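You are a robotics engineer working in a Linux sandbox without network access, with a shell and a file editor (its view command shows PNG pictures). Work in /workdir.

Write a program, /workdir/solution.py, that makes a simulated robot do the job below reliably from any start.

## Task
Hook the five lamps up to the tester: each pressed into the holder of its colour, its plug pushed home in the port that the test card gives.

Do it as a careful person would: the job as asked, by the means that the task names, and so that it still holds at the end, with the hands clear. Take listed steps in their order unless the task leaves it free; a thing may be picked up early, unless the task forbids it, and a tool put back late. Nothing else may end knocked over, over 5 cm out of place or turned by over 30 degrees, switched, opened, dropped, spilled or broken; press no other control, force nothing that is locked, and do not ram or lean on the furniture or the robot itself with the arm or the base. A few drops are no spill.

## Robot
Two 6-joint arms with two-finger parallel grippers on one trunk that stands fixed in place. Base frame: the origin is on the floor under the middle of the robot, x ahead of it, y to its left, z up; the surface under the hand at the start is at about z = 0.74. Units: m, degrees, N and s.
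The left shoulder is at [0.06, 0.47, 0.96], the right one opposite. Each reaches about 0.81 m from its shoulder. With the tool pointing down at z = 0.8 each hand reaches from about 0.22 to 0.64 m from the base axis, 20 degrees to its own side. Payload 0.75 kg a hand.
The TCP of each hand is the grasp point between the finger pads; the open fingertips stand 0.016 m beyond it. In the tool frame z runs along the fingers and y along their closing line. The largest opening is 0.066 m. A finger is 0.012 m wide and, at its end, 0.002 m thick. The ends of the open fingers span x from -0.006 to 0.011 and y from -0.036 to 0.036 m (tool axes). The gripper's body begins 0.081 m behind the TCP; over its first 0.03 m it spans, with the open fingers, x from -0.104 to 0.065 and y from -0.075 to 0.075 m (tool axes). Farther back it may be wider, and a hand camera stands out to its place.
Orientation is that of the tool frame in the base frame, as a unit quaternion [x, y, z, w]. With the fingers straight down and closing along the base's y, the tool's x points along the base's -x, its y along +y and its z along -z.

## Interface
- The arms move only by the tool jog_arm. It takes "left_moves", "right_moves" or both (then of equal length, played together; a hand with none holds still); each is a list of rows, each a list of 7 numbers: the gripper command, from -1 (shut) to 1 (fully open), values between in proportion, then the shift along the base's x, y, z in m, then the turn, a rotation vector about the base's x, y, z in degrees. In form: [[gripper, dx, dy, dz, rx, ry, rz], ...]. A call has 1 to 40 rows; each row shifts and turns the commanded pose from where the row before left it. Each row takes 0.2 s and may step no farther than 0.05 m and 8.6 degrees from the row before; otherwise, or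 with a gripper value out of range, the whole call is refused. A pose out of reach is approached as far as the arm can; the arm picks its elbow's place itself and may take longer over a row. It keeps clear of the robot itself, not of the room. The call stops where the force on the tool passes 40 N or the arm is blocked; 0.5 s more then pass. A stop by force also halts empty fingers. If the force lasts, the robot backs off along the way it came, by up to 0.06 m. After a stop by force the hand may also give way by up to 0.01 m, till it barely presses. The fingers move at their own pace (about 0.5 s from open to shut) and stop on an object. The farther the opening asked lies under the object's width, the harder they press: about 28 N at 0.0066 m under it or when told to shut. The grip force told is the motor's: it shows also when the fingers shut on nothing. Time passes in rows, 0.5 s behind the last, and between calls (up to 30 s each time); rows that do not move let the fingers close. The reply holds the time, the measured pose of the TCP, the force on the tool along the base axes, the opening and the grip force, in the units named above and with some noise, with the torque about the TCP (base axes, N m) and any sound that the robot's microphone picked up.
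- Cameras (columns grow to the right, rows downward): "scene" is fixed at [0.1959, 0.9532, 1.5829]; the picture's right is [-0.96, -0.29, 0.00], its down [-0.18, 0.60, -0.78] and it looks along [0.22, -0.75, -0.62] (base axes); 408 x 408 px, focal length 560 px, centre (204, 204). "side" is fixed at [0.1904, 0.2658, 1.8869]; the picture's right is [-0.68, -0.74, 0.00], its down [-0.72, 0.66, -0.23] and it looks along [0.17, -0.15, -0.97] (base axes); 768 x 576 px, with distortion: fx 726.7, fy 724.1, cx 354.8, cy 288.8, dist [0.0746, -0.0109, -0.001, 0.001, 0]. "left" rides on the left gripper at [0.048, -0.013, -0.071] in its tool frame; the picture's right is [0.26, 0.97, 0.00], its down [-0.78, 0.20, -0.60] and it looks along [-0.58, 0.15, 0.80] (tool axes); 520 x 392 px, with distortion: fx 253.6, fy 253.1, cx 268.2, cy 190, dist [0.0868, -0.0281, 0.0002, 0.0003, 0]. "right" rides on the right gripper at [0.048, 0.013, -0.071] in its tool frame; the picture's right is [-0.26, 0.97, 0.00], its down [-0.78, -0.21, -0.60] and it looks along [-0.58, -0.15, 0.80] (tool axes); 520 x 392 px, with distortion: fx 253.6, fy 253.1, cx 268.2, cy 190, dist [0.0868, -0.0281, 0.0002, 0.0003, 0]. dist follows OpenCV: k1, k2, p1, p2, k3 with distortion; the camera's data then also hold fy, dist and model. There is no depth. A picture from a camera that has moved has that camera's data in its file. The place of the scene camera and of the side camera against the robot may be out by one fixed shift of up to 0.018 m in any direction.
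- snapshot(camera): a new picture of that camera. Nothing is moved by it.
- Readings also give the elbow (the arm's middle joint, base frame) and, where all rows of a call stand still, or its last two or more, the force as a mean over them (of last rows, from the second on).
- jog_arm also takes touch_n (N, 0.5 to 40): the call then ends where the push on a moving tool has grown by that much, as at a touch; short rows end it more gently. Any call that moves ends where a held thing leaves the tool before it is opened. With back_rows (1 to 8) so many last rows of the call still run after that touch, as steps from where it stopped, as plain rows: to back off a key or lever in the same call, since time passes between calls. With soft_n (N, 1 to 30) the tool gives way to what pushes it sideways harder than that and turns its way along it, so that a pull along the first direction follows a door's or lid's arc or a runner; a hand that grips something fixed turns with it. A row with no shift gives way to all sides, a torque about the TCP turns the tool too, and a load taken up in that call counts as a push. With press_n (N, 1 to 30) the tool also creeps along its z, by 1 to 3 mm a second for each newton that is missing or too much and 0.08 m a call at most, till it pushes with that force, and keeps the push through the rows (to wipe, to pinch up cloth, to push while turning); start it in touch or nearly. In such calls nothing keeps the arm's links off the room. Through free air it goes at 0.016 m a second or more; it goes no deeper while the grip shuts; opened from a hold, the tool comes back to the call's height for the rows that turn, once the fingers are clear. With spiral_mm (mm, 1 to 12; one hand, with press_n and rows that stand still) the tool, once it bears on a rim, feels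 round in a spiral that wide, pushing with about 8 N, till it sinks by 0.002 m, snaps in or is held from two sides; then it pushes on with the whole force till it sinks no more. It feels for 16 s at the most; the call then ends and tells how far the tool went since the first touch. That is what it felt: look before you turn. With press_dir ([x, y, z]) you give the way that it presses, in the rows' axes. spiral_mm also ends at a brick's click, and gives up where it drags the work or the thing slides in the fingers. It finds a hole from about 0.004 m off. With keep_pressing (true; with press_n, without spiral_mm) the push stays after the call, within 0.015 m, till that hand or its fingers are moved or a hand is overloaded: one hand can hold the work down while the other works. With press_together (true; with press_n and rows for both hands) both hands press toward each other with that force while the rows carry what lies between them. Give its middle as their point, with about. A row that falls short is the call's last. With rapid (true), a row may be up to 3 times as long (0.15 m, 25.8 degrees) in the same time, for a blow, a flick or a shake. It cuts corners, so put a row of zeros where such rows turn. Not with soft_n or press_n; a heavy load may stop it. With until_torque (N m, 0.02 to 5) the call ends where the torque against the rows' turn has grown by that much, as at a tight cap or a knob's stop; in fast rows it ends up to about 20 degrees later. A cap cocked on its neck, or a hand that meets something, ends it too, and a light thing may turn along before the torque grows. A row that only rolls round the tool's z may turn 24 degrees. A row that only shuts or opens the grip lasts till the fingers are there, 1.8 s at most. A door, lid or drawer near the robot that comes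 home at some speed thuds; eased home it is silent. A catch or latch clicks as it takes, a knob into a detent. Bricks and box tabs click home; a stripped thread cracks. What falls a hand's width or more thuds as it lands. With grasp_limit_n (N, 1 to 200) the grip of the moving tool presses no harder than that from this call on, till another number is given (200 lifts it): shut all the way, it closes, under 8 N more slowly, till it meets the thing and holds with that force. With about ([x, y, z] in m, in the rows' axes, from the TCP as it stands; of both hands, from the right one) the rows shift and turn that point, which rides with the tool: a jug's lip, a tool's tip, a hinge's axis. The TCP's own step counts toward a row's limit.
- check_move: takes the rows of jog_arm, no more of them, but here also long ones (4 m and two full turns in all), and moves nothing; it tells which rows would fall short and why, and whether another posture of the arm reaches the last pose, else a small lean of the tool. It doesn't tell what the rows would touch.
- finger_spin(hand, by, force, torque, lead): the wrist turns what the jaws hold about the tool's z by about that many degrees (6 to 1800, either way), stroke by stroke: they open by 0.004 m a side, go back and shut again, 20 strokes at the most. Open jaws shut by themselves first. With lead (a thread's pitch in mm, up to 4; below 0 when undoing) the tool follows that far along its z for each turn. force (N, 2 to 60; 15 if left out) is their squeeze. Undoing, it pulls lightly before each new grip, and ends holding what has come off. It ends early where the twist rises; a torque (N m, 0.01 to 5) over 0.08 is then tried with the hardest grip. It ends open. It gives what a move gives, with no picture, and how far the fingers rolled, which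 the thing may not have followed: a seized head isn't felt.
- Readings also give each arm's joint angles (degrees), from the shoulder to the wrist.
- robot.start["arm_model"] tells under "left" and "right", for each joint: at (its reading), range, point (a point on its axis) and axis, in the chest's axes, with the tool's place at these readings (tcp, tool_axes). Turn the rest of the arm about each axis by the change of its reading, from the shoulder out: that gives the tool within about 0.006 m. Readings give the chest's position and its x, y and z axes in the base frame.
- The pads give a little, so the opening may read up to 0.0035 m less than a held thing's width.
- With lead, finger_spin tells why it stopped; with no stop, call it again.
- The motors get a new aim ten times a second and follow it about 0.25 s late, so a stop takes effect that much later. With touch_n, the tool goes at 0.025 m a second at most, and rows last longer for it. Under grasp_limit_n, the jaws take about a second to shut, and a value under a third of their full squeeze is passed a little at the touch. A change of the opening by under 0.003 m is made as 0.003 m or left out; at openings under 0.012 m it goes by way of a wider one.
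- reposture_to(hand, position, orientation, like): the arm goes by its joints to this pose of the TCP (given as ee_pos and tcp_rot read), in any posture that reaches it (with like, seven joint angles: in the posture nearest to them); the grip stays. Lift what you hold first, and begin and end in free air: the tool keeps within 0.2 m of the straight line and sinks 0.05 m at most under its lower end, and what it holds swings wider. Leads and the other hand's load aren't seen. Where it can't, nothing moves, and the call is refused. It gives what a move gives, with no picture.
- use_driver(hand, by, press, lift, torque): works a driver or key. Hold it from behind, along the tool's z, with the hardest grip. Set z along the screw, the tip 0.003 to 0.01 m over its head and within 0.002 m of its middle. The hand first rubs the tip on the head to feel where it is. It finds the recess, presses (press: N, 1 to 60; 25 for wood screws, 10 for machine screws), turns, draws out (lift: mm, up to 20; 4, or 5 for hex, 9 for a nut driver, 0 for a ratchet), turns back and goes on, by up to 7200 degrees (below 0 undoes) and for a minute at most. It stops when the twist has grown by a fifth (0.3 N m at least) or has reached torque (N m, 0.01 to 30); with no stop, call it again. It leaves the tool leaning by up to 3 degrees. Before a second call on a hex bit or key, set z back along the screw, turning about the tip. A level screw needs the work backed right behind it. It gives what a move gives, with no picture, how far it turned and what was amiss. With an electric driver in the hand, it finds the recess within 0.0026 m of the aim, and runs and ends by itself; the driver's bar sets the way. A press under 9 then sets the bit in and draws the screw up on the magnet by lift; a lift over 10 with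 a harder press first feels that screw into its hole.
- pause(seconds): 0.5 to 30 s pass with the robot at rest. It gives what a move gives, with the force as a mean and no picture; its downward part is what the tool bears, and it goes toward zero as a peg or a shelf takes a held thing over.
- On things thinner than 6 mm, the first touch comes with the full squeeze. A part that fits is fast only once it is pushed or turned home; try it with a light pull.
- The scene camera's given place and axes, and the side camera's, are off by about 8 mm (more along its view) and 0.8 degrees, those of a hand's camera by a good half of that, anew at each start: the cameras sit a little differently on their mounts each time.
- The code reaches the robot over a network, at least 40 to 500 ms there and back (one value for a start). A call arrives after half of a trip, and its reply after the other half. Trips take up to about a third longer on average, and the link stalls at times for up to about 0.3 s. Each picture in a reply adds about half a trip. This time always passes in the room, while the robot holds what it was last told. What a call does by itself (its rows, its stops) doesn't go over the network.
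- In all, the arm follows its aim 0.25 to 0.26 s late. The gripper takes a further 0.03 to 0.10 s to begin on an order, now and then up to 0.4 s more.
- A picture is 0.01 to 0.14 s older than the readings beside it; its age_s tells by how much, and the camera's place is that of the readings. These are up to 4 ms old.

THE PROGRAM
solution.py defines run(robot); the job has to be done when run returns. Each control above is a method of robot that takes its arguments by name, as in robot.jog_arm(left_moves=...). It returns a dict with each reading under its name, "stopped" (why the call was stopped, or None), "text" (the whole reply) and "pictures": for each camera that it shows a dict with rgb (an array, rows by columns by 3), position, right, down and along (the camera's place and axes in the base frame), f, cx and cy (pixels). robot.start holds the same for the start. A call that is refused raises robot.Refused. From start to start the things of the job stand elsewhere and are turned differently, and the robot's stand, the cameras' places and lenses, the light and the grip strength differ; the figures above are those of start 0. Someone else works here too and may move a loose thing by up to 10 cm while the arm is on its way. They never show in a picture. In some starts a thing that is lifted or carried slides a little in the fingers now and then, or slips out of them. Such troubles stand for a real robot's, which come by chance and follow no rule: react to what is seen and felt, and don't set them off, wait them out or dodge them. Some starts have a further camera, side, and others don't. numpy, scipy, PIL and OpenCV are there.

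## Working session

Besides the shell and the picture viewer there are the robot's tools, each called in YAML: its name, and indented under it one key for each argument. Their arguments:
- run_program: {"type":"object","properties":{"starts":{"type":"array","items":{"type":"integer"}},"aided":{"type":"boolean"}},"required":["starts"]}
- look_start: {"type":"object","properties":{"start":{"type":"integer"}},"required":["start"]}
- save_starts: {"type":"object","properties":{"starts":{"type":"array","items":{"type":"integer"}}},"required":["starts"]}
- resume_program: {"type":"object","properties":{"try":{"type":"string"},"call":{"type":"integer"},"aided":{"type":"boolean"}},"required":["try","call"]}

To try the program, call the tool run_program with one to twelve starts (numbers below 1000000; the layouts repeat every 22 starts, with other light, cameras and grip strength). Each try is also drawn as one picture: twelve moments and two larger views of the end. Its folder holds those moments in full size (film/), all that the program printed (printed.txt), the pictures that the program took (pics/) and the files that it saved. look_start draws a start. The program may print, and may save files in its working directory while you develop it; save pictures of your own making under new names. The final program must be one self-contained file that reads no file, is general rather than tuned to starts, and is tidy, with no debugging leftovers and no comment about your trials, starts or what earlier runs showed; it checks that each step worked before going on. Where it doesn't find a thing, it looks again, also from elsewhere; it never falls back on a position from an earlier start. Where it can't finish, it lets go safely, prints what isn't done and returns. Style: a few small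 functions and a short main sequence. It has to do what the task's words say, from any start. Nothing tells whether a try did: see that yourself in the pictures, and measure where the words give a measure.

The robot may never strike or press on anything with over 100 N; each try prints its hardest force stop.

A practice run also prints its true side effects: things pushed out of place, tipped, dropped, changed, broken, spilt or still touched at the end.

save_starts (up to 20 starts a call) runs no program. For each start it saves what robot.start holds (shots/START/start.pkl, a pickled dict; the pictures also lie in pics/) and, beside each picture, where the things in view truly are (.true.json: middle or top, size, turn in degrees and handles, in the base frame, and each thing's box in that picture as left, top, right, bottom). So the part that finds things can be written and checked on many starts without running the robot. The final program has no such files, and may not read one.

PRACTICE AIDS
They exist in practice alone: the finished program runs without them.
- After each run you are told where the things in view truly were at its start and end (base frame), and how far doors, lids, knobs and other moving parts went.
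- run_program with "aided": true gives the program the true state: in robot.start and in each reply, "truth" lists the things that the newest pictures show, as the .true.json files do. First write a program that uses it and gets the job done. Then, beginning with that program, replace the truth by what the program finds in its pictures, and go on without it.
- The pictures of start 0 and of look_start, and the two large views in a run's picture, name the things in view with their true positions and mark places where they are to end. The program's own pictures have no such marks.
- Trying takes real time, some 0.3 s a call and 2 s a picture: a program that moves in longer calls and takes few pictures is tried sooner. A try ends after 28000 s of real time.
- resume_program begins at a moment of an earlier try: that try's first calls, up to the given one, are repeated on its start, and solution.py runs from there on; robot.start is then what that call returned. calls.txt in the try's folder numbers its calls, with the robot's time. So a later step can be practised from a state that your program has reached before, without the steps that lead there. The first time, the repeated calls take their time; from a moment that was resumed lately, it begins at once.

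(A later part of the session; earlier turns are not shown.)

```bash
cd /workdir; wc -l w/p*.py; cat w/p1_see.py
```

```text
  450 w/p1_see.py
   73 w/p2_card.py
  158 w/p3_arm.py
  559 w/p4_job.py
 1240 total
"""Hooks five lamps up to the tester: each lamp into the holder of its colour, then its plug into the port on the card.

Everything is found with the hand cameras and measured anew by the hand that works on it, because the arms'
readings are only good locally. Poses are 4 x 4 matrices in the base frame. A lamp's or plug's own frame has
its origin where the pin leaves the body, and the pin points along x; a socket's frame is that of the thing at home in it.
"""
import contextlib
import itertools

import cv2
import numpy as np
from scipy.optimize import linear_sum_assignment
from scipy.spatial.transform import Rotation

X, Y, Z = np.eye(3)
inv, norm = np.linalg.inv, np.linalg.norm

TABLE, RACK_TOP, TESTER_TOP, CLEAR = 0.74, 0.762, 0.795, 0.91
PITCH, LEAD = 0.048, 0.35
PAINT = {'orange': np.array([245, 150, 35.]), 'red': np.array([200, 40, 40.]), 'white': np.array([225, 232, 235.]),
         'blue': np.array([40, 90, 215.]), 'green': np.array([40, 160, 70.])}
PALEST = {'orange': 0.58, 'red': 0.4, 'blue': 0.48, 'green': 0.3}
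CASE, DARK, ANY = np.array([85, 98, 118.]), -np.ones(3), np.zeros(3)
FINGER_HULLS = [np.array(corners) / 1000 for corners in (
    [[9.5, -1, 17], [-3, -1, 17], [9.5, 3, 17], [-25, 6.5, -52], [17, 25, -32], [3.5, 9.5, -68]],
    [[x, y, z] for x, z in ((20, -61.5), (26.5, -50.5), (23.5, -42.5), (16, -38)) for y in (16, 29)],
    [[22, 5.8, -30], [18, 30.5, -38], [14, 34, -107], [22, 9.8, -79], [-55, 7.5, -65]])]


# ---------------------------------------------------------------- geometry

def pose(p=(0, 0, 0), R=np.eye(3)):
    M = np.eye(4)
    M[:3, :3], M[:3, 3] = R, p
    return M


def turn(axes, *degrees):
    return pose(R=Rotation.from_euler(axes, np.squeeze(degrees), degrees=True).as_matrix())


def nudge(x):
    return pose(x[:3], Rotation.from_rotvec(x[3:]).as_matrix())


def gap(A, B):
    """The shift and the rotation vector (base axes) that lead from pose A to pose B."""
    return np.r_[B[:3, 3] - A[:3, 3], Rotation.from_matrix(B[:3, :3] @ A[:3, :3].T).as_rotvec()]


def apart(A, B):
    return norm(A[:3, 3] - B[:3, 3])


def place(M, points):
    return np.asarray(points) @ M[:3, :3].T + M[:3, 3]


def unit(v):
    return v / np.maximum(norm(v, axis=-1, keepdims=True), 1e-12)


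def heading(v):
    return np.degrees(np.arctan2(v[1], v[0]))


def grid(*axes):
    return np.stack(np.meshgrid(*axes, indexing='ij'), -1)


def ramp(value, zero, one):
    return np.clip((value - zero) / (one - zero), 0, 1)


def leaning(yaw, tilt):
    """A tool that points down, with its tip tilted towards the heading yaw and its camera behind."""
    return turn('ZY', yaw, 180 - tilt)


def back(distance):
    return pose(-distance * Z)


def pointing(p, axis):
    """The pose at p whose x lies along the axis and whose y is level."""
    side = unit(np.cross(Z if abs(axis[2]) < 0.7 else X, axis))
    return pose(p, np.c_[axis, side, np.cross(axis, side)])


# ---------------------------------------------------------------- pictures

def sample(image, uv):
    flat = np.ascontiguousarray(uv, np.float32).reshape(-1, 2)
    rows = np.resize(flat, (len(flat) // 1000 + 1, 1000, 2))
    values = cv2.remap(image, rows, None, cv2.INTER_LINEAR, borderMode=cv2.BORDER_REPLICATE)
    return values.reshape(-1, *image.shape[2:])[:len(flat)].reshape(uv.shape[:-1] + image.shape[2:])


def tint(colour):
    return ANY if colour == 'white' else PAINT[colour] - PAINT[colour].mean()


def likeness(rgb, colour):
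    """How much colours look like a paint or like the tester's 'case', from 0 to 1."""
    grey = rgb.mean(-1)
    hue = rgb - grey[..., None]
    richness = norm(hue, axis=-1) / (grey + 5)
    if colour == 'case':
        return ramp((rgb[..., 2] - rgb[..., 0]) / (grey + 5), -0.03, 0.07) * ramp(richness, 0.55, 0.4) * ramp(grey, 160, 135) * ramp(grey, 40, 60)
    if colour == 'white':
        return ramp(richness, 0.25, 0.15) * ramp(grey, 110, 150)
    return ramp(unit(hue) @ unit(tint(colour)), 0.9, 0.96) * ramp(richness - PALEST[colour], 0, 0.2)


def camera_of(picture):
    return pose(picture['position'], Rotation.from_matrix(np.c_[picture['right'], picture['down'], picture['along']]).as_matrix())


class View:
    """A hand camera's picture, with the camera's pose and the part of it that the fingers leave free."""

    def __init__(self, picture, camera):
        self.rgb = cv2.GaussianBlur(picture['rgb'].astype(np.float32), (0, 0), 0.7)
        self.camera, self.eye = camera, camera[:3, 3]
        self.f = np.array([picture['f'], picture.get('fy', picture['f'])])
        self.centre = np.array([picture['cx'], picture['cy']])
        self.dist = np.array(picture.get('dist', np.zeros(5)), float)
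        self.free = np.ones(self.rgb.shape[:2], np.float32)
        self.free[:3] = self.free[-3:] = self.free[:, :3] = self.free[:, -3:] = 0

    def project(self, points):
        P = place(inv(self.camera), points)
        xy = P[..., :2] / np.maximum(P[..., 2:], 0.005)
        r2 = np.minimum((xy ** 2).sum(-1, keepdims=True), 2.5)
        k1, k2, p1, p2 = self.dist[:4]
        return (xy * (1 + k1 * r2 + k2 * r2 ** 2 + 2 * (xy @ [[p2], [p1]])) + r2 * [p2, p1]) * self.f + self.centre

    def hide(self, corners):
        cv2.fillConvexPoly(self.free, cv2.convexHull(self.project(corners).round().astype(np.int32)), 0)

    def expose(self):
        self.rgb *= np.clip(190 / np.percentile(self.rgb.mean(2)[self.free > 0], 88), 0.6, 1.6)

    def shows(self, colour):
        """The likeness of each pixel to a colour; hidden ones get a low value."""
        return np.where(self.free > 0, likeness(self.rgb, colour), 0.2).astype(np.float32)

    def marks(self):
        """How much each pixel stands out from its surroundings; hidden ones get a middling value."""
        return np.where(self.free > 0, ramp(norm(self.rgb - cv2.blur(self.rgb, (31, 31)), axis=2), 15, 50), 0.4).astype(np.float32)

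    def at(self, image, points):
        return sample(image, self.project(points))


# ---------------------------------------------------------------- fitting outlines

def edge(points, outward, contrast):
    """Outline samples: place, direction, outward direction, and the colour inside less that outside."""
    n = len(points) - 1
    return np.c_[(points[1:] + points[:-1]) / 2, unit(np.diff(points, axis=0)), np.broadcast_to(outward, (n, 3)), np.tile(unit(contrast), (n, 1))]


def line(a, b, outward, n, contrast):
    return edge(np.linspace(a, b, n + 1), outward, contrast)


def arc(centre, radius, a, b, n, contrast, span=180, outward=None):
    t = np.radians(np.linspace(-span, span, n + 1))
    d = np.outer(np.cos(t), a) + np.outer(np.sin(t), b)
    return edge(centre + radius / np.cos((t[1] - t[0]) / 2) * d, d[1:] + d[:-1] if outward is None else outward, contrast)


def outline(view, model, M):
    """The samples of a model at pose M, with their pixels, their normals and whether they are in sight."""
    E = model(place(inv(M), view.eye))
    uv, along, out = (view.project(place(M, E[:, :3] + d)) for d in (0, 1e-4 * E[:, 3:6], 1e-4 * E[:, 6:9]))
    n = unit((along - uv)[:, ::-1] * [1, -1])
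    n *= np.where((n * (out - uv)).sum(1) < 0, -1, 1)[:, None]
    return E, uv, n, sample(view.free, uv) > 0.9
< truncated lines 233-252 >
...t.T)
    return x


def nearest_edges(view, uv, n, contrast, reach):
    """How far along its normal each sample's edge lies in the picture (pixels), and how steep it is."""
    s = np.arange(-reach - 1, reach + 1.01, 0.5)
    profile = sample(view.rgb, uv[:, None] + s[:, None] * n[:, None])
    slope = strength(profile[:, :-2] - profile[:, 2:], contrast[:, None]) * np.maximum(130 / (profile.mean((1, 2)) + 20), 1)[:, None]
    a, b, c = slope[:, :-2], slope[:, 1:-1], slope[:, 2:]
    merit = np.where((b >= a) & (b > c), np.minimum(b, 40) * np.exp(-0.5 * (s[2:-2] / reach) ** 2), 0)
    k, i = np.arange(len(uv)), merit.argmax(1)
    a, b, c = a[k, i], b[k, i], c[k, i]
    return s[2:-2][i] + 0.25 * (a - c) / np.minimum(a - 2 * b + c, -1e-6), b * (merit.max(1) > 0)


def refine(view, model, guess, sigma, x):
    """Draws the outline to the nearest edges. Gives the nudge and how many samples found theirs, of how many in sight."""
    for reach in (5, 3, 2, 2):
        E, uv, n, seen = outline(view, model, guess @ nudge(x))
        offset, slope = nearest_edges(view, uv, n, E[:, 9:], reach)
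        found = uv + offset[:, None] * n
        trust = np.minimum(slope / 25, 1) * (seen & (slope > 5))

        def miss(x):
            return ((view.project(place(guess @ nudge(x), E[:, :3])) - found) * n).sum(1)

        J = (np.stack([miss(x + d) for d in 1e-5 * np.eye(6)], 1) - miss(x)[:, None]) / 1e-5
        for _ in range(3):
            r = miss(x)
            w = 2 * trust / (1 + (3.5 * r / reach) ** 2)
            x = x - np.linalg.solve(J.T @ (J * w[:, None]) + np.diag(sigma ** -2), J.T @ (w * r) + x / sigma ** 2)
    return x, int(((trust > 0) & (abs(miss(x)) < 1.2)).sum()), int(seen.sum())


def fit(view, model, guess, sigma, least=0.5):
    """Lays a model's outline on the picture's edges; sigma is the doubt about the guess (mm and degrees, in its own axes).
    Gives the pose, or None if less than the least share of the outline finds an edge, and that share."""
    sigma = np.r_[np.divide(sigma[:3], 1000), np.radians(sigma[3:])]

    def best(*starts):
        return max((refine(view, model, guess, sigma, x) for x in starts), key=lambda result: result[1] - norm(result[0] / sigma) ** 2)
    x = best(np.zeros(6), search(view, model, guess, sigma))[0]
    nearer = 0.07 * np.r_[place(inv(guess), view.eye) - x[:3], 0, 0, 0]
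    x, hits, seen = best(x, x + nearer, x - nearer)
    return guess @ nudge(x) if hits >= max(least * seen, 20) else None, hits / (seen + 5)


def finger_model(opening, origin):
    parts = []
    for s in (-1, 1):
        a, b = np.array([[0.0085, s * (opening / 2 + 0.0006), 0.016], [-0.0016, s * (opening / 2 + 0.0003), 0.0152]]) - origin
        parts += [line(a, b, [0, -s, 1], 8, DARK), line(a, a + [0.0059, s * 0.0136, -0.03], X, 25, DARK),
                  line(b, b + [-0.018, s * 0.005, -0.05], [-1, -s, 0], 25, DARK)]
    return lambda eye: np.vstack(parts)


# ---------------------------------------------------------------- the tester

def holder(k):
    """The k-th holder from the left in the tester's frame: the middle of its top, x to its back and y to the left."""
    return pose([0, (2 - k) * PITCH, 0.0016]) @ turn('Y', 90)


def port(k):
    return pose([-0.0565, (2 - k) * PITCH, -0.0288])


def lettering(middle, up, left, right, n):
    """The outline of a block of light print: its two sides and, with n samples each, its top and bottom."""
    sides = [line(middle + y * Y - 0.8 * up, middle + y * Y + 0.8 * up, s * Y, 5, -DARK) for y, s in ((left, 1), (right, -1))]
    return sides + [line(middle + left * Y + s * up, middle + right * Y + s * up, s * up, n, -DARK) for s in (-1, 1)]


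def tester_model(colours, in_the_way):
    """The tester's outline, less what is hidden behind some balls (middle and radius, in the tester's frame)."""
    top = [line([-0.056, -0.125, -0.0542], [-0.056, 0.125, -0.0542], [-1, 0, -1], 60, DARK),
           line([0.0544, -0.125, -0.001], [0.0544, 0.125, -0.001], [1, 0, 1], 30, DARK)]
    front = []
    for k, colour in enumerate(colours):
        middle, narrow = (2 - k) * PITCH * Y, 0.0012 * (k == 0)
        top += [arc(middle, 0.01805, X, Y, 28, PAINT[colour] - CASE), arc(middle + 0.0004 * Z, 0.00425, X, Y, 8, DARK)]
        top += lettering(middle - 0.0423 * X, 0.009 * X, 0.005 - 2.2 * narrow, 1.2 * narrow - 0.0045, 2)
        front += [arc(place(port(k), 0.0011 * X), radius, Y, Z, 12, shade) for radius, shade in ((0.00296, DARK), (0.00416, -DARK))]
        for word in ((0.0171 - narrow, -0.006 - narrow, 6), (-0.0108 - narrow, narrow / 2 - 0.0163, 1)):
            front += lettering(middle + [-0.0554, 0, -0.0096], 0.0058 * Z, *word)

    def model(eye):
        ends = [line([-0.05, s * 0.1292, -0.001], [0.05, s * 0.1292, -0.001], s * Y, 12, DARK) for s in (-1, 1) if s * eye[1] < 0.12]
        ends += [line([-0.054, s * 0.129, -0.005], [-0.054, s * 0.129, -0.046], s * Y, 12, DARK) for s in (-1, 1) if s * eye[1] < 0.12 and eye[0] < -0.08]
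        E = np.vstack(top + ends + (front if eye[0] < -0.1 and eye[2] < 0.15 else []))
        for middle, radius in in_the_way:
            E = E[norm(np.cross(unit(E[:, :3] - eye), middle - eye), axis=1) > radius]
        return E
    return model


def disc_points(k):
    return arc(holder(k)[:3, 3], 0.013, X, Y, 6, ANY)[:, :3]


def spot_tester(view, colours=None):
    """The pose at which five discs in a row show on the case, and their colours; None if there is none."""
    paints = {colour: view.shows(colour) for colour in PAINT}
    discs = [paints[colour] for colour in colours] if colours else [np.max(list(paints.values()), 0)] * 5
    case, between = view.shows('case'), grid([-0.017, 0.017], PITCH * np.arange(-2.5, 3), [0]).reshape(-1, 3)
    spots = grid(np.arange(0.28, 0.72, 0.004), np.arange(-0.36, 0.36, 0.004), TESTER_TOP + np.array([-0.01, 0, 0.01])).reshape(-1, 1, 3)
    spots = spots[view.at(cv2.blur(case, (25, 25)), spots)[:, 0] > 0.15]
    best, M = 0.25, None
    for yaw in range(-45, 46, 3) if len(spots) else ():
        R = turn('Z', yaw)
        rings = np.array([view.at(discs[k], spots + place(R, disc_points(k))).mean(1) for k in range(5)])
        score = np.sqrt(rings.mean(0) * rings.min(0)) * view.at(case, spots + place(R, between)).mean(1)
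        if score.max() > best:
            best, M = score.max(), pose(spots[score.argmax(), 0]) @ R
    if M is None or colours:
        return M, colours
    match = np.array([[view.at(paints[colour], place(M, disc_points(k))).mean() for colour in PAINT] for k in range(5)])
    rows, order = linear_sum_assignment(-match)
    return (M, [list(PAINT)[i] for i in order]) if match[rows, order].min() > 0.45 else (None, None)


# ---------------------------------------------------------------- lamps and plugs

class Thing:
    """A lamp or a plug. PAINTED, BLACK and their surroundings are points with z towards the camera."""

    def __init__(self, colour):
        self.colour, self.name = colour, f'{colour} {type(self).__name__.lower()}'
        self.pose = self.seat = self.home = None
        self.handled = self.snapped = self.done = False

    def at_home(self):
        """Whether its pin is in the right socket, however deep."""
        return self.seat is not None and apart(self.seat, self.home) < 0.001

    def balls(self):
        """Its body as a row of balls (middle and radius) in the tester's frame, if it sits in a socket."""
        return [] if self.seat is None else [(place(self.seat, x * X), 0.6 * self.WIDTH) for x in np.arange(-0.003, -0.028, -0.008)]

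    def box(self, M):
        """The room that it takes up at pose M, with a plug's stiff end of lead: the pose of the middle and the half sizes."""
        return M @ pose(-self.LENGTH / 2 * X), np.array([self.LENGTH, self.WIDTH, self.WIDTH]) / 2

    def looks(self, view, spots, axis, paint):
        """How well the picture suits this thing with its painted part at each of the spots."""
        towards = view.eye - spots
        up = unit(towards - np.outer(towards @ axis, axis))
        frames = np.stack([np.broadcast_to(axis, up.shape), np.cross(up, axis), up], 1)

        def values(image, points):
            return view.at(image, spots[:, None] + (points - self.MIDDLE).reshape(-1, 3) @ frames)
        painted, beside = values(view.rgb, self.PAINTED).mean(1, keepdims=True), values(view.rgb, self.BY_PAINTED)
        distinct = ramp(norm(beside - painted, axis=2), 10, 30) * ramp(beside.max(2), 40, 70)
        dark = ramp(values(view.rgb, self.BLACK).mean((1, 2)) / (values(view.rgb, self.BY_BLACK).mean((1, 2)) + 1), 0.85, 0.3)
        alike = values(paint, self.PAINTED).mean(1) - 0.8 * (self.colour != 'white') * values(paint, self.BY_PAINTED).mean(1)
        return np.maximum(alike, 0) ** 2 * distinct.mean(1) ** 2 * dark * values(view.free, self.BLACK).min(1)

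    def candidates(self, view, allowed):
        """The likeliest poses of this thing in the picture, with their scores, best first."""
        paint, grey, found = view.shows(self.colour), view.rgb.mean(2), []
        black = ((grey < 0.6 * cv2.blur(grey, (31, 31))) * view.free).astype(np.float32)
        for level, axes in self.RESTS:
            spots = grid(np.arange(0.15, 0.75, 0.002), np.arange(-0.58, 0.58, 0.002), [level])[:, :, 0]
            by_black = cv2.dilate(view.at(black, spots), np.ones((23, 23))) > 0.5
            spots = spots[by_black & (view.at(cv2.blur(paint, (3, 3)), spots) > 0.7)]
            spots = spots[allowed(spots, level)]
            if len(spots):
                scores = np.array([self.looks(view, spots, axis, paint) for axis in axes])
                for _ in range(3):
                    a, i = np.unravel_index(scores.argmax(), scores.shape)
                    found.append((scores[a, i], pointing(spots[i], axes[a]) @ pose(-self.MIDDLE)))
                    scores[:, norm(spots - spots[i], axis=1) < 0.02] = 0
        return sorted((item for item in found if item[0] > 0.2), key=lambda item: -item[0])

    def measure(self, view, guess, sigma):
        """This thing's pose near the guess, or None if its outline or its colour doesn't show there, and how sure that is (about 1 is sure)."""
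        M, share = fit(view, self.model, guess, sigma)
        if M is not None:
            skin = self.MIDDLE + 0.4 * self.WIDTH * unit(place(inv(M), view.eye) * [0, 1, 1]) + np.outer([-0.006, -0.002, 0.002], X)
            if likeness(view.at(view.rgb, place(M, skin)) * 1.3, self.colour).max() > 0.3:
                return M, share + 0.4 * self.looks(view, place(M, [self.MIDDLE]), M[:3, 0], view.shows(self.colour))[0]
        return None, 0

    def grip(self, angle, lying):
        """The tool's pose in this thing's frame, with the pads on its axis, or as much higher as the table demands."""
        G = pose(self.STATION * X) @ leaning(0, angle) @ pose([-0.0025, 0, -0.01])
        up = np.sign(np.cos(np.radians(angle)))
        lowest = (up * place(G, [[0.011, 0, 0.018], [-0.006, 0, 0.018]])[:, 2]).min()
        return pose(lying * up * max(0.002 - self.WIDTH / 2 - lowest, 0) * Z) @ G


LEVEL_AXES = [turn('Z', yaw)[:3, 0] for yaw in range(0, 360, 12)]


class Lamp(Thing):
    WIDTH, LENGTH, PIN, ENTERED, STATION, BEST_AIM = 0.021, 0.038, 0.0137, 0.0045, -0.017, [0, -0.7]
    ANGLES = {110: 0.15, 115: 0, 120: 0, 125: 0.03, 130: 0.08, 135: 0.15, 140: 0.25, 145: 0.4, 150: 0.6, 165: 50, 180: 50, 195: 50}
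    MIDDLE = -0.029 * X
    PAINTED = grid([-0.033, -0.028], [-0.004, 0, 0.004], [0.005])
    BY_PAINTED = np.r_[grid([-0.034, -0.027], [-0.016, 0.016], [0]).reshape(-1, 3), [[-0.047, 0, 0]]]
    BLACK = grid([-0.015, -0.009, -0.004], [-0.006, 0, 0.006], [0.009])
    BY_BLACK = grid([-0.015, -0.006], [-0.016, 0.016], [0])
    RESTS = [(RACK_TOP + 0.029, [-Z]), (TESTER_TOP + 0.029, [-Z]), (TABLE + 0.0105, LEVEL_AXES), (TESTER_TOP + 0.0105, LEVEL_AXES)]

    def model(self, eye):
        body, dome, neck, crown = 0.0102, 0.00955, -0.02255 * X, -0.02755 * X
        a, glass = unit(eye * [0, 1, 1]), tint(self.colour) if norm(eye) > 0.15 else ANY    # from near by, the dome mirrors the gripper
        b, half = np.cross(a, X), np.arccos(min(body / norm(eye[1:]), 1))
        parts = [arc(0 * X, body, a, b, 20, DARK, np.degrees(half), a + X), arc(neck, dome, a, b, 20, PAINT[self.colour], np.degrees(half), a + X)]
        for s in (-1, 1):
            d = a * np.cos(half) + s * b * np.sin(half)
            parts += [line(body * d, body * d + neck, d, 12, DARK), line(dome * d + neck, dome * d + crown, d, 4, glass)]
        if eye[0] > 0.02:
            parts += [line(0.002 * X + 0.003 * d, 0.012 * X + 0.003 * d, d, 8, ANY) for d in (b, -b)]
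            parts[0] = arc(0 * X, body, -a, b, 20, DARK, 180 - np.degrees(half))
        e = eye - crown
        k = min(dome / norm(e), 0.9)
        return np.vstack(parts + [arc(crown + k * k * e, dome * np.sqrt(1 - k * k), np.cross(unit(e), b), b, 24, glass, 85)])


class Plug(Thing):
    WIDTH, LENGTH, PIN, ENTERED, STATION, BEST_AIM = 0.012, 0.05, 0.009, 0.0022, -0.017, [0, 0.3]
    ANGLES = {20: 0.2, 25: 0.03, 30: 0, 35: 0.2, 40: 0.6, 10: 50, 0: 50, -15: 50, 170: 50, 180: 50, 195: 50, 210: 50}
    MIDDLE = -0.013 * X
    PAINTED = grid([-0.021, -0.016, -0.01, -0.005], [-0.003, 0.003], [0.004])
    BY_PAINTED = np.r_[grid([-0.02, -0.013, -0.006], [-0.013, 0.013], [0]).reshape(-1, 3), [[0.015, 0, 0], [0.019, 0, 0]]]
    BLACK = np.r_[grid([-0.031, -0.034], [-0.0015, 0.0015], [0.001]).reshape(-1, 3), [[-0.039, 0, 0], [-0.043, 0, 0]]]
    BY_BLACK = grid([-0.04, -0.033], [-0.009, 0.009], [0])
    RESTS = [(TABLE + 0.006, LEVEL_AXES), (TESTER_TOP + 0.006, LEVEL_AXES)]

    def model(self, eye):
        half, rounding, pin = np.array([0.0114, 0.0044, 0.0044]), 0.0015, 0.00225
        eye, parts = eye - self.MIDDLE, []
        for d, corner in itertools.product(np.eye(3), itertools.product((-1, 1), repeat=3)):
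            if d @ corner > 0 and (1 - d) @ (eye * corner > half) == 1:
                middle = (1 - d) * corner * half
                out = unit(np.cross(d, eye - middle))
                middle += rounding * out * np.sign(out @ middle)
                parts.append(line(middle - half * d, middle + half * d, middle, 16 if d[0] else 7, tint(self.colour)))
        up = unit(eye * [0, 1, 1])
        side = np.cross(X, up)
        for d in (side, -side):
            parts += [line(-0.013 * X + 0.0039 * d, -0.023 * X + 0.0025 * d, d, 10, DARK), line(0.013 * X + pin * d, 0.0205 * X + pin * d, d, 6, ANY)]
        parts.append(arc(0.0205 * X, pin, np.cross(unit(eye - 0.0205 * X), side), side, 6, ANY, 80))
        if eye[0] < -0.013:
            parts.append(arc(-0.013 * X, 0.0039, up, side, 10, -PAINT[self.colour], 80, up + X))
        E = np.vstack(parts)
        spans = np.sort((np.array([-half, half])[:, None] - eye) / (E[:, :3] - eye + 1e-12), axis=0)
        E[:, :3] += self.MIDDLE
        return E[spans[0].max(1) > np.minimum(spans[1].min(1), 1)]
```

```bash
cd /workdir; cat w/p2_card.py w/p3_arm.py
```

```text
# ---------------------------------------------------------------- the card

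DIGITS = """
..####  .####.  .####.  ...##.  ######
######  ##..##  ##..##  ..###.  ##....
######  ##..##  ##..##  ..###.  ##....
...###  ....##  ....##  .####.  #####.
...###  ...###  ..###.  .#.##.  ##..##
...###  ..###.  ....##  ##.##.  ....##
...###  .###..  ##..##  ######  ##..##
...###  ###...  ##..##  ######  ##..##
...###  ######  .####.  ...##.  .####.
"""


def card_face(view, tester, yaw):
    """The picture as if taken square on to a card that leans behind the tester, a pixel to the millimetre, and where it is not hidden."""
    M = pose([tester[0, 3] + 0.135, tester[1, 3], TABLE]) @ turn('ZY', yaw, 30)
    uv = view.project(place(M, grid([0], np.arange(0.4, -0.4, -0.001), np.arange(0.4, -0.08, -0.001))[0].swapaxes(0, 1)))
    return sample(view.rgb, uv), sample(view.free, uv) > 0.9


def blobs(mask):
    _, labels, stats, middles = cv2.connectedComponentsWithStats(mask.astype(np.uint8))
    return [(*stats[i], middles[i], labels[y:y + h, x:x + w] == i) for i, (x, y, w, h, area) in enumerate(stats) if i and area > 40]


def column_error(points, rows):
    """How far points are from standing in these rows of an evenly spaced column, as a share of the spacing."""
    slope, start = np.polyfit(rows, points, 1)
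    return norm(points - start - np.outer(rows, slope), axis=1).max() / norm(slope) if 30 < slope[1] < 90 and abs(slope[0]) < 0.6 * slope[1] else 1


def read_dots(face, seen):
    """The colours of the rows from the top down, or None. The white dot is told by the place that the others leave for it."""
    paper, dots = (likeness(face * 1.3, 'white') > 0.5) | ~seen, []
    for colour in PALEST:
        rounds = [(middle, colour) for x, y, w, h, area, middle, _ in blobs((likeness(face, colour) > 0.5) & seen)
                  if 15 < min(w, h) and max(w, h) < 65 and area > 0.65 * w * h and paper[[y, y, y + h - 1, y + h - 1], [x, x + w - 1] * 2].sum() > 2]
        dots += rounds[:1]
    if len(dots) < 4:
        return None
    dots.sort(key=lambda dot: dot[0][1])
    points, colours = np.array([dot[0] for dot in dots]), [dot[1] for dot in dots]
    for white in range(5):
        rows = np.delete(np.arange(5), white)
        x, y = np.polyval(np.polyfit(rows, points, 1), white).round().astype(int)
        patch = np.s_[max(y - 8, 0):y + 9, max(x - 8, 0):x + 9]
        if column_error(points, rows) < 0.15 and paper[patch].mean() > 0.9:
            return colours[:white] + ['white'] + colours[white:] if seen[patch].any() else None


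def read_digits(face, seen):
    """How sure the reading is, and the port numbers from the top down: the last glyph of each row, matched with the digits."""
    grey = face.mean(2)
    ink = (grey < 0.55 * cv2.blur(cv2.dilate(grey, np.ones((31, 31))), (15, 15))) | ~seen
    shapes = np.array([[[c == '#' for c in word] for word in row.split()] for row in DIGITS.strip().split('\n')], np.float32).swapaxes(0, 1)
    shapes = unit((shapes - shapes.mean((1, 2), keepdims=True)).reshape(5, -1))
    glyphs = []
    for x, y, w, h, _, middle, mask in blobs(ink):
        band = ink[y + h // 4:y + h - h // 4]
        if 15 < h < 55 and 0.2 * h < w < 0.9 * h and x > h and band[:, x - h:x].mean() > 0.1 and not band[:, x + w:x + w + h // 3].any():
            small = cv2.resize(mask.astype(np.float32), (6, 9), interpolation=cv2.INTER_AREA).ravel()
            glyphs.append((np.array([x + w, y + h / 2]), shapes @ unit(small - small.mean())))
    best = (0, None)
    for five in itertools.combinations(sorted(sorted(glyphs, key=lambda g: -g[1].max())[:12], key=lambda g: g[0][1]), 5):
        if column_error(np.array([g[0] for g in five]), np.arange(5)) < 0.2:
            match = np.array([g[1] for g in five])
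            rows, digits = linear_sum_assignment(-match)
            best = max(best, (match[rows, digits].min(), list(digits)), key=lambda item: item[0])
    return best


# ---------------------------------------------------------------- the arms

class Setback(Exception):
    """A step that did not go as planned."""


def split(step, stride=0.03):
    n = int(max(norm(step[:3]) / stride, np.degrees(norm(step[3:])) / 8.4)) + 1
    return [step / n] * n


class Arm:
    JOINTS = [0, 1, 3, 4, 5, 6]
    LOW, HIGH = np.array([[-170, -95, 20, -150, 12, -165], [170, 62, 168, 150, 120, 165]])
    PLAY = np.radians([0.9, 2.2, 1.1])                  # how far friction lets a big joint's aim go to and fro without moving it
    GIVE = np.radians([0.5, 0.32, 0.38, 3, 0.65, 3])    # how far each joint gives for one N m

    def __init__(self, robot, side):
        self.robot, self.side = robot, side
        model, chest = robot.start['arm_model'][side], np.array(robot.start['chest position'])
        self.zero = np.radians(model['at'])[self.JOINTS]
        self.points, self.axes = np.array(model['point'])[self.JOINTS] + chest, unit(np.array(model['axis'])[self.JOINTS])
        self.tool = pose(model['tcp'] + chest, Rotation.from_matrix(np.transpose(model['tool_axes'])).as_matrix())
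        self.shoulder = self.points[1]
        self.grip, self.held, self.snapped, self.push, self.other = 1.0, None, False, 0 * X, None
        self.note(robot.start)
        self.mount = inv(self.pose) @ camera_of(robot.start['pictures'][side])
        self.true_mount = None
        self.rest = pose([0.3, 1.1 * self.shoulder[1], 1.0]) @ leaning(0, 0)

    def note(self, reply):
        def get(name):
            return np.array(reply[f'{self.side}_{name}'])
        self.pose = pose(get('ee_pos'), Rotation.from_quat(get('tcp_rot')).as_matrix())
        self.joints, self.opening = np.radians(get('joint angles'))[self.JOINTS], float(get('opening'))
        self.force = get('ft_force')
        self.snapped |= 'snap' in str(reply.get('heard'))

    def forward(self, q):
        """The tool's pose at these joint angles, and how it moves with each of them."""
        M, axes, points = np.eye(4), [], []
        for axis, point, R in zip(self.axes, self.points, Rotation.from_rotvec(self.axes * (q - self.zero)[:, None]).as_matrix()):
            axes.append(M[:3, :3] @ axis)
            points.append(place(M, point))
            M = M @ pose(point - R @ point, R)
        M = M @ self.tool
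        return M, np.r_[np.cross(axes, M[:3, 3] - np.array(points)).T, np.transpose(axes)]

    def jacobian(self):
        return self.forward(self.joints)[1]

    def solve(self, tools):
        """The joint angles for each of some tool poses, with the elbow up and the wrist bent down."""
        elbow, wrist = self.points[2], self.points[4]
        a, b = norm(elbow - self.shoulder), norm(wrist - elbow)

        def angles(d):
            r = np.clip(norm(d, axis=1), abs(a - b) + 0.001, a + b - 1e-9)
            return np.c_[np.arctan2(d[:, 1], d[:, 0]) * np.sign(self.axes[0, 2]),
                         -np.arcsin(unit(d)[:, 2]) - np.arccos((a * a + r * r - b * b) / (2 * a * r)), -np.arccos((a * a + b * b - r * r) / (2 * a * b))]
        turns = angles((tools @ inv(self.tool) @ np.r_[wrist, 1])[:, :3] - self.shoulder) - angles(wrist[None] - self.shoulder)
        R = Rotation.from_rotvec(turns[:, :1] * self.axes[0]) * Rotation.from_rotvec(turns[:, 1:] @ self.axes[1:3])
        straight, J = self.forward(np.r_[self.zero[:3], 0, 0, 0])
        F = np.c_[J[3:, 3:5], np.cross(J[3:, 3], J[3:, 4])]
        return np.c_[self.zero[:3] + turns, Rotation.from_matrix(F.T @ R.inv().as_matrix() @ tools[:, :3, :3] @ straight[:3, :3].T @ F).as_euler('XYX')]

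    def strain(self, tools):
        """A cost for each tool pose that grows towards the joints' limits and the singular postures; 1 at the edge of what works."""
        q = np.degrees(self.solve(tools))
        return np.exp(np.minimum(-np.minimum(q - self.LOW, self.HIGH - q) / 10, 5)).sum(1)

    def jog(self, steps):
        """Moves the aim by these steps: shifts, or shifts and turns."""
        rows = [[self.grip, *map(float, np.r_[step[:3], np.degrees(step[3:]), np.zeros(6 - len(step))])] for step in steps]
        for first in range(0, len(rows), 40):
            reply = self.robot.jog_arm(**{self.side + '_moves': rows[first:first + 40]})
            self.note(reply)
            self.other.note(reply)
            if reply['stopped']:
                self.push = self.other.push = 0 * X
                raise Setback(f'the {self.side} arm was stopped')

    def go(self, target, within=0.01):
        for _ in range(3):
            step = gap(self.pose, target)
            if norm(step[:3]) > within or np.degrees(norm(step[3:])) > 4:
                self.jog(split(step))

    def run_up(self, way, straight):
        """Shifts that take up the play of each big joint in the sense in which it turns along the way, and then go straight along it."""
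        turns = inv(self.jacobian())[:3, :3]
        rate = turns @ way
        sweep = np.linalg.solve(turns, np.sign(rate) * np.maximum(self.PLAY - straight * abs(rate), 0.004 * abs(rate)))
        return [share * sweep for share in (0.5, 0.3, 0.2)] + split(straight * way, 0.005)

    def step(self, step, run_up):
        """Makes a step by way of a run-up. After the same run-up the joints' friction leaves the tool the same way off its aim."""
        self.jog(split(step - np.r_[sum(run_up), np.zeros(len(step) - 3)]) + [0 * X] + run_up)

    def land(self, target, run_up, within):
        """Goes to a pose with some precision, or to just above what is in the way. Small turns are left out, because the arm makes them in jumps."""
        for attempt in range(4):
            step, height = gap(self.pose, target), self.pose[2, 3]
            turned = np.degrees(norm(step[3:])) > 1.5
            if turned or norm(step[:3]) > within:
                self.step(step if turned else step[:3], run_up)
                if attempt and step[2] < -0.0015 and abs(self.pose[2, 3] - height) < 0.0004:
                    self.step((0.001 - 2 * step[2]) * Z, run_up)
                    break
        return apart(self.pose, target)

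    def travel(self, target, within=0.015):
        """Goes to a pose above the things, turning as even joint motion would, which keeps the wrist from flipping."""
        up, over = (pose(max(CLEAR - M[2, 3], 0) * Z) @ M for M in (self.pose, target))
        start, end = self.solve(np.array([up, over]))
        way, swing = over[:3, 3] - up[:3, 3], np.degrees(abs(end - start))
        shares = np.linspace(0, 1, int(max(norm(way) / 0.03, swing.sum() / 14, swing.max() / 8)) + 2)[1:-1]
        path = [self.pose, up, *(pose(up[:3, 3] + t * way, self.forward(start + t * (end - start))[0][:3, :3]) for t in shares), over, target]
        self.jog([row for step in map(gap, path, path[1:]) if step.any() for row in split(step)])
        self.go(target, within)

    def bear(self, push, shift=0 * X, then=()):
        """Pushes straight with this force, by aiming as far beyond the tool as the joints give under it."""
        tool, J = self.forward(self.joints)
        old, new = (gap(tool, self.forward(self.joints + self.GIVE * (force @ J[:3]))[0]) for force in (self.push, push))
        self.push = push
        self.jog([*split(new - old + np.r_[shift, 0, 0, 0], 0.006), *then])

    def boxes(self):
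        """The room that the hand takes up, as boxes."""
        return [(self.pose @ pose([0, 0, -0.03]), [0.02, 0.035, 0.045]), (self.pose @ pose([-0.02, 0, -0.11]), [0.09, 0.078, 0.035]),
                (self.pose @ back(0.18), [0.045, 0.045, 0.07])]

    def set_opening(self, opening):
        grip = float(np.clip(opening / 0.033 - 1, -1, 1))
        if grip != self.grip:
            self.grip = grip
            self.jog([np.zeros(6)])

    def look(self):
        picture = self.robot.snapshot(camera=self.side)['pictures'][self.side]
        self.pose = camera_of(picture) @ inv(self.mount)
        if self.true_mount is None:
            self.calibrate(View(picture, camera_of(picture)))
        view = View(picture, self.pose @ (self.mount if self.true_mount is None else self.true_mount))
        for side, hull in itertools.product((-1, 1), FINGER_HULLS):
            view.hide(place(self.pose, (hull + [0, self.opening / 2, 0]) * [1, side, 1]))
        view.expose()
        return view

    def calibrate(self, view):
        """Finds where the camera truly sits on the gripper, from where the fingers show."""
        pivot = pose(self.mount[:3, 3])
        fingers, _ = fit(view, finger_model(self.opening, pivot[:3, 3]), self.pose @ pivot, [5, 5, 5, 0.25, 0.25, 0.25], 0.7)
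        if fingers is not None:
            self.true_mount = pivot @ inv(fingers) @ view.camera
```

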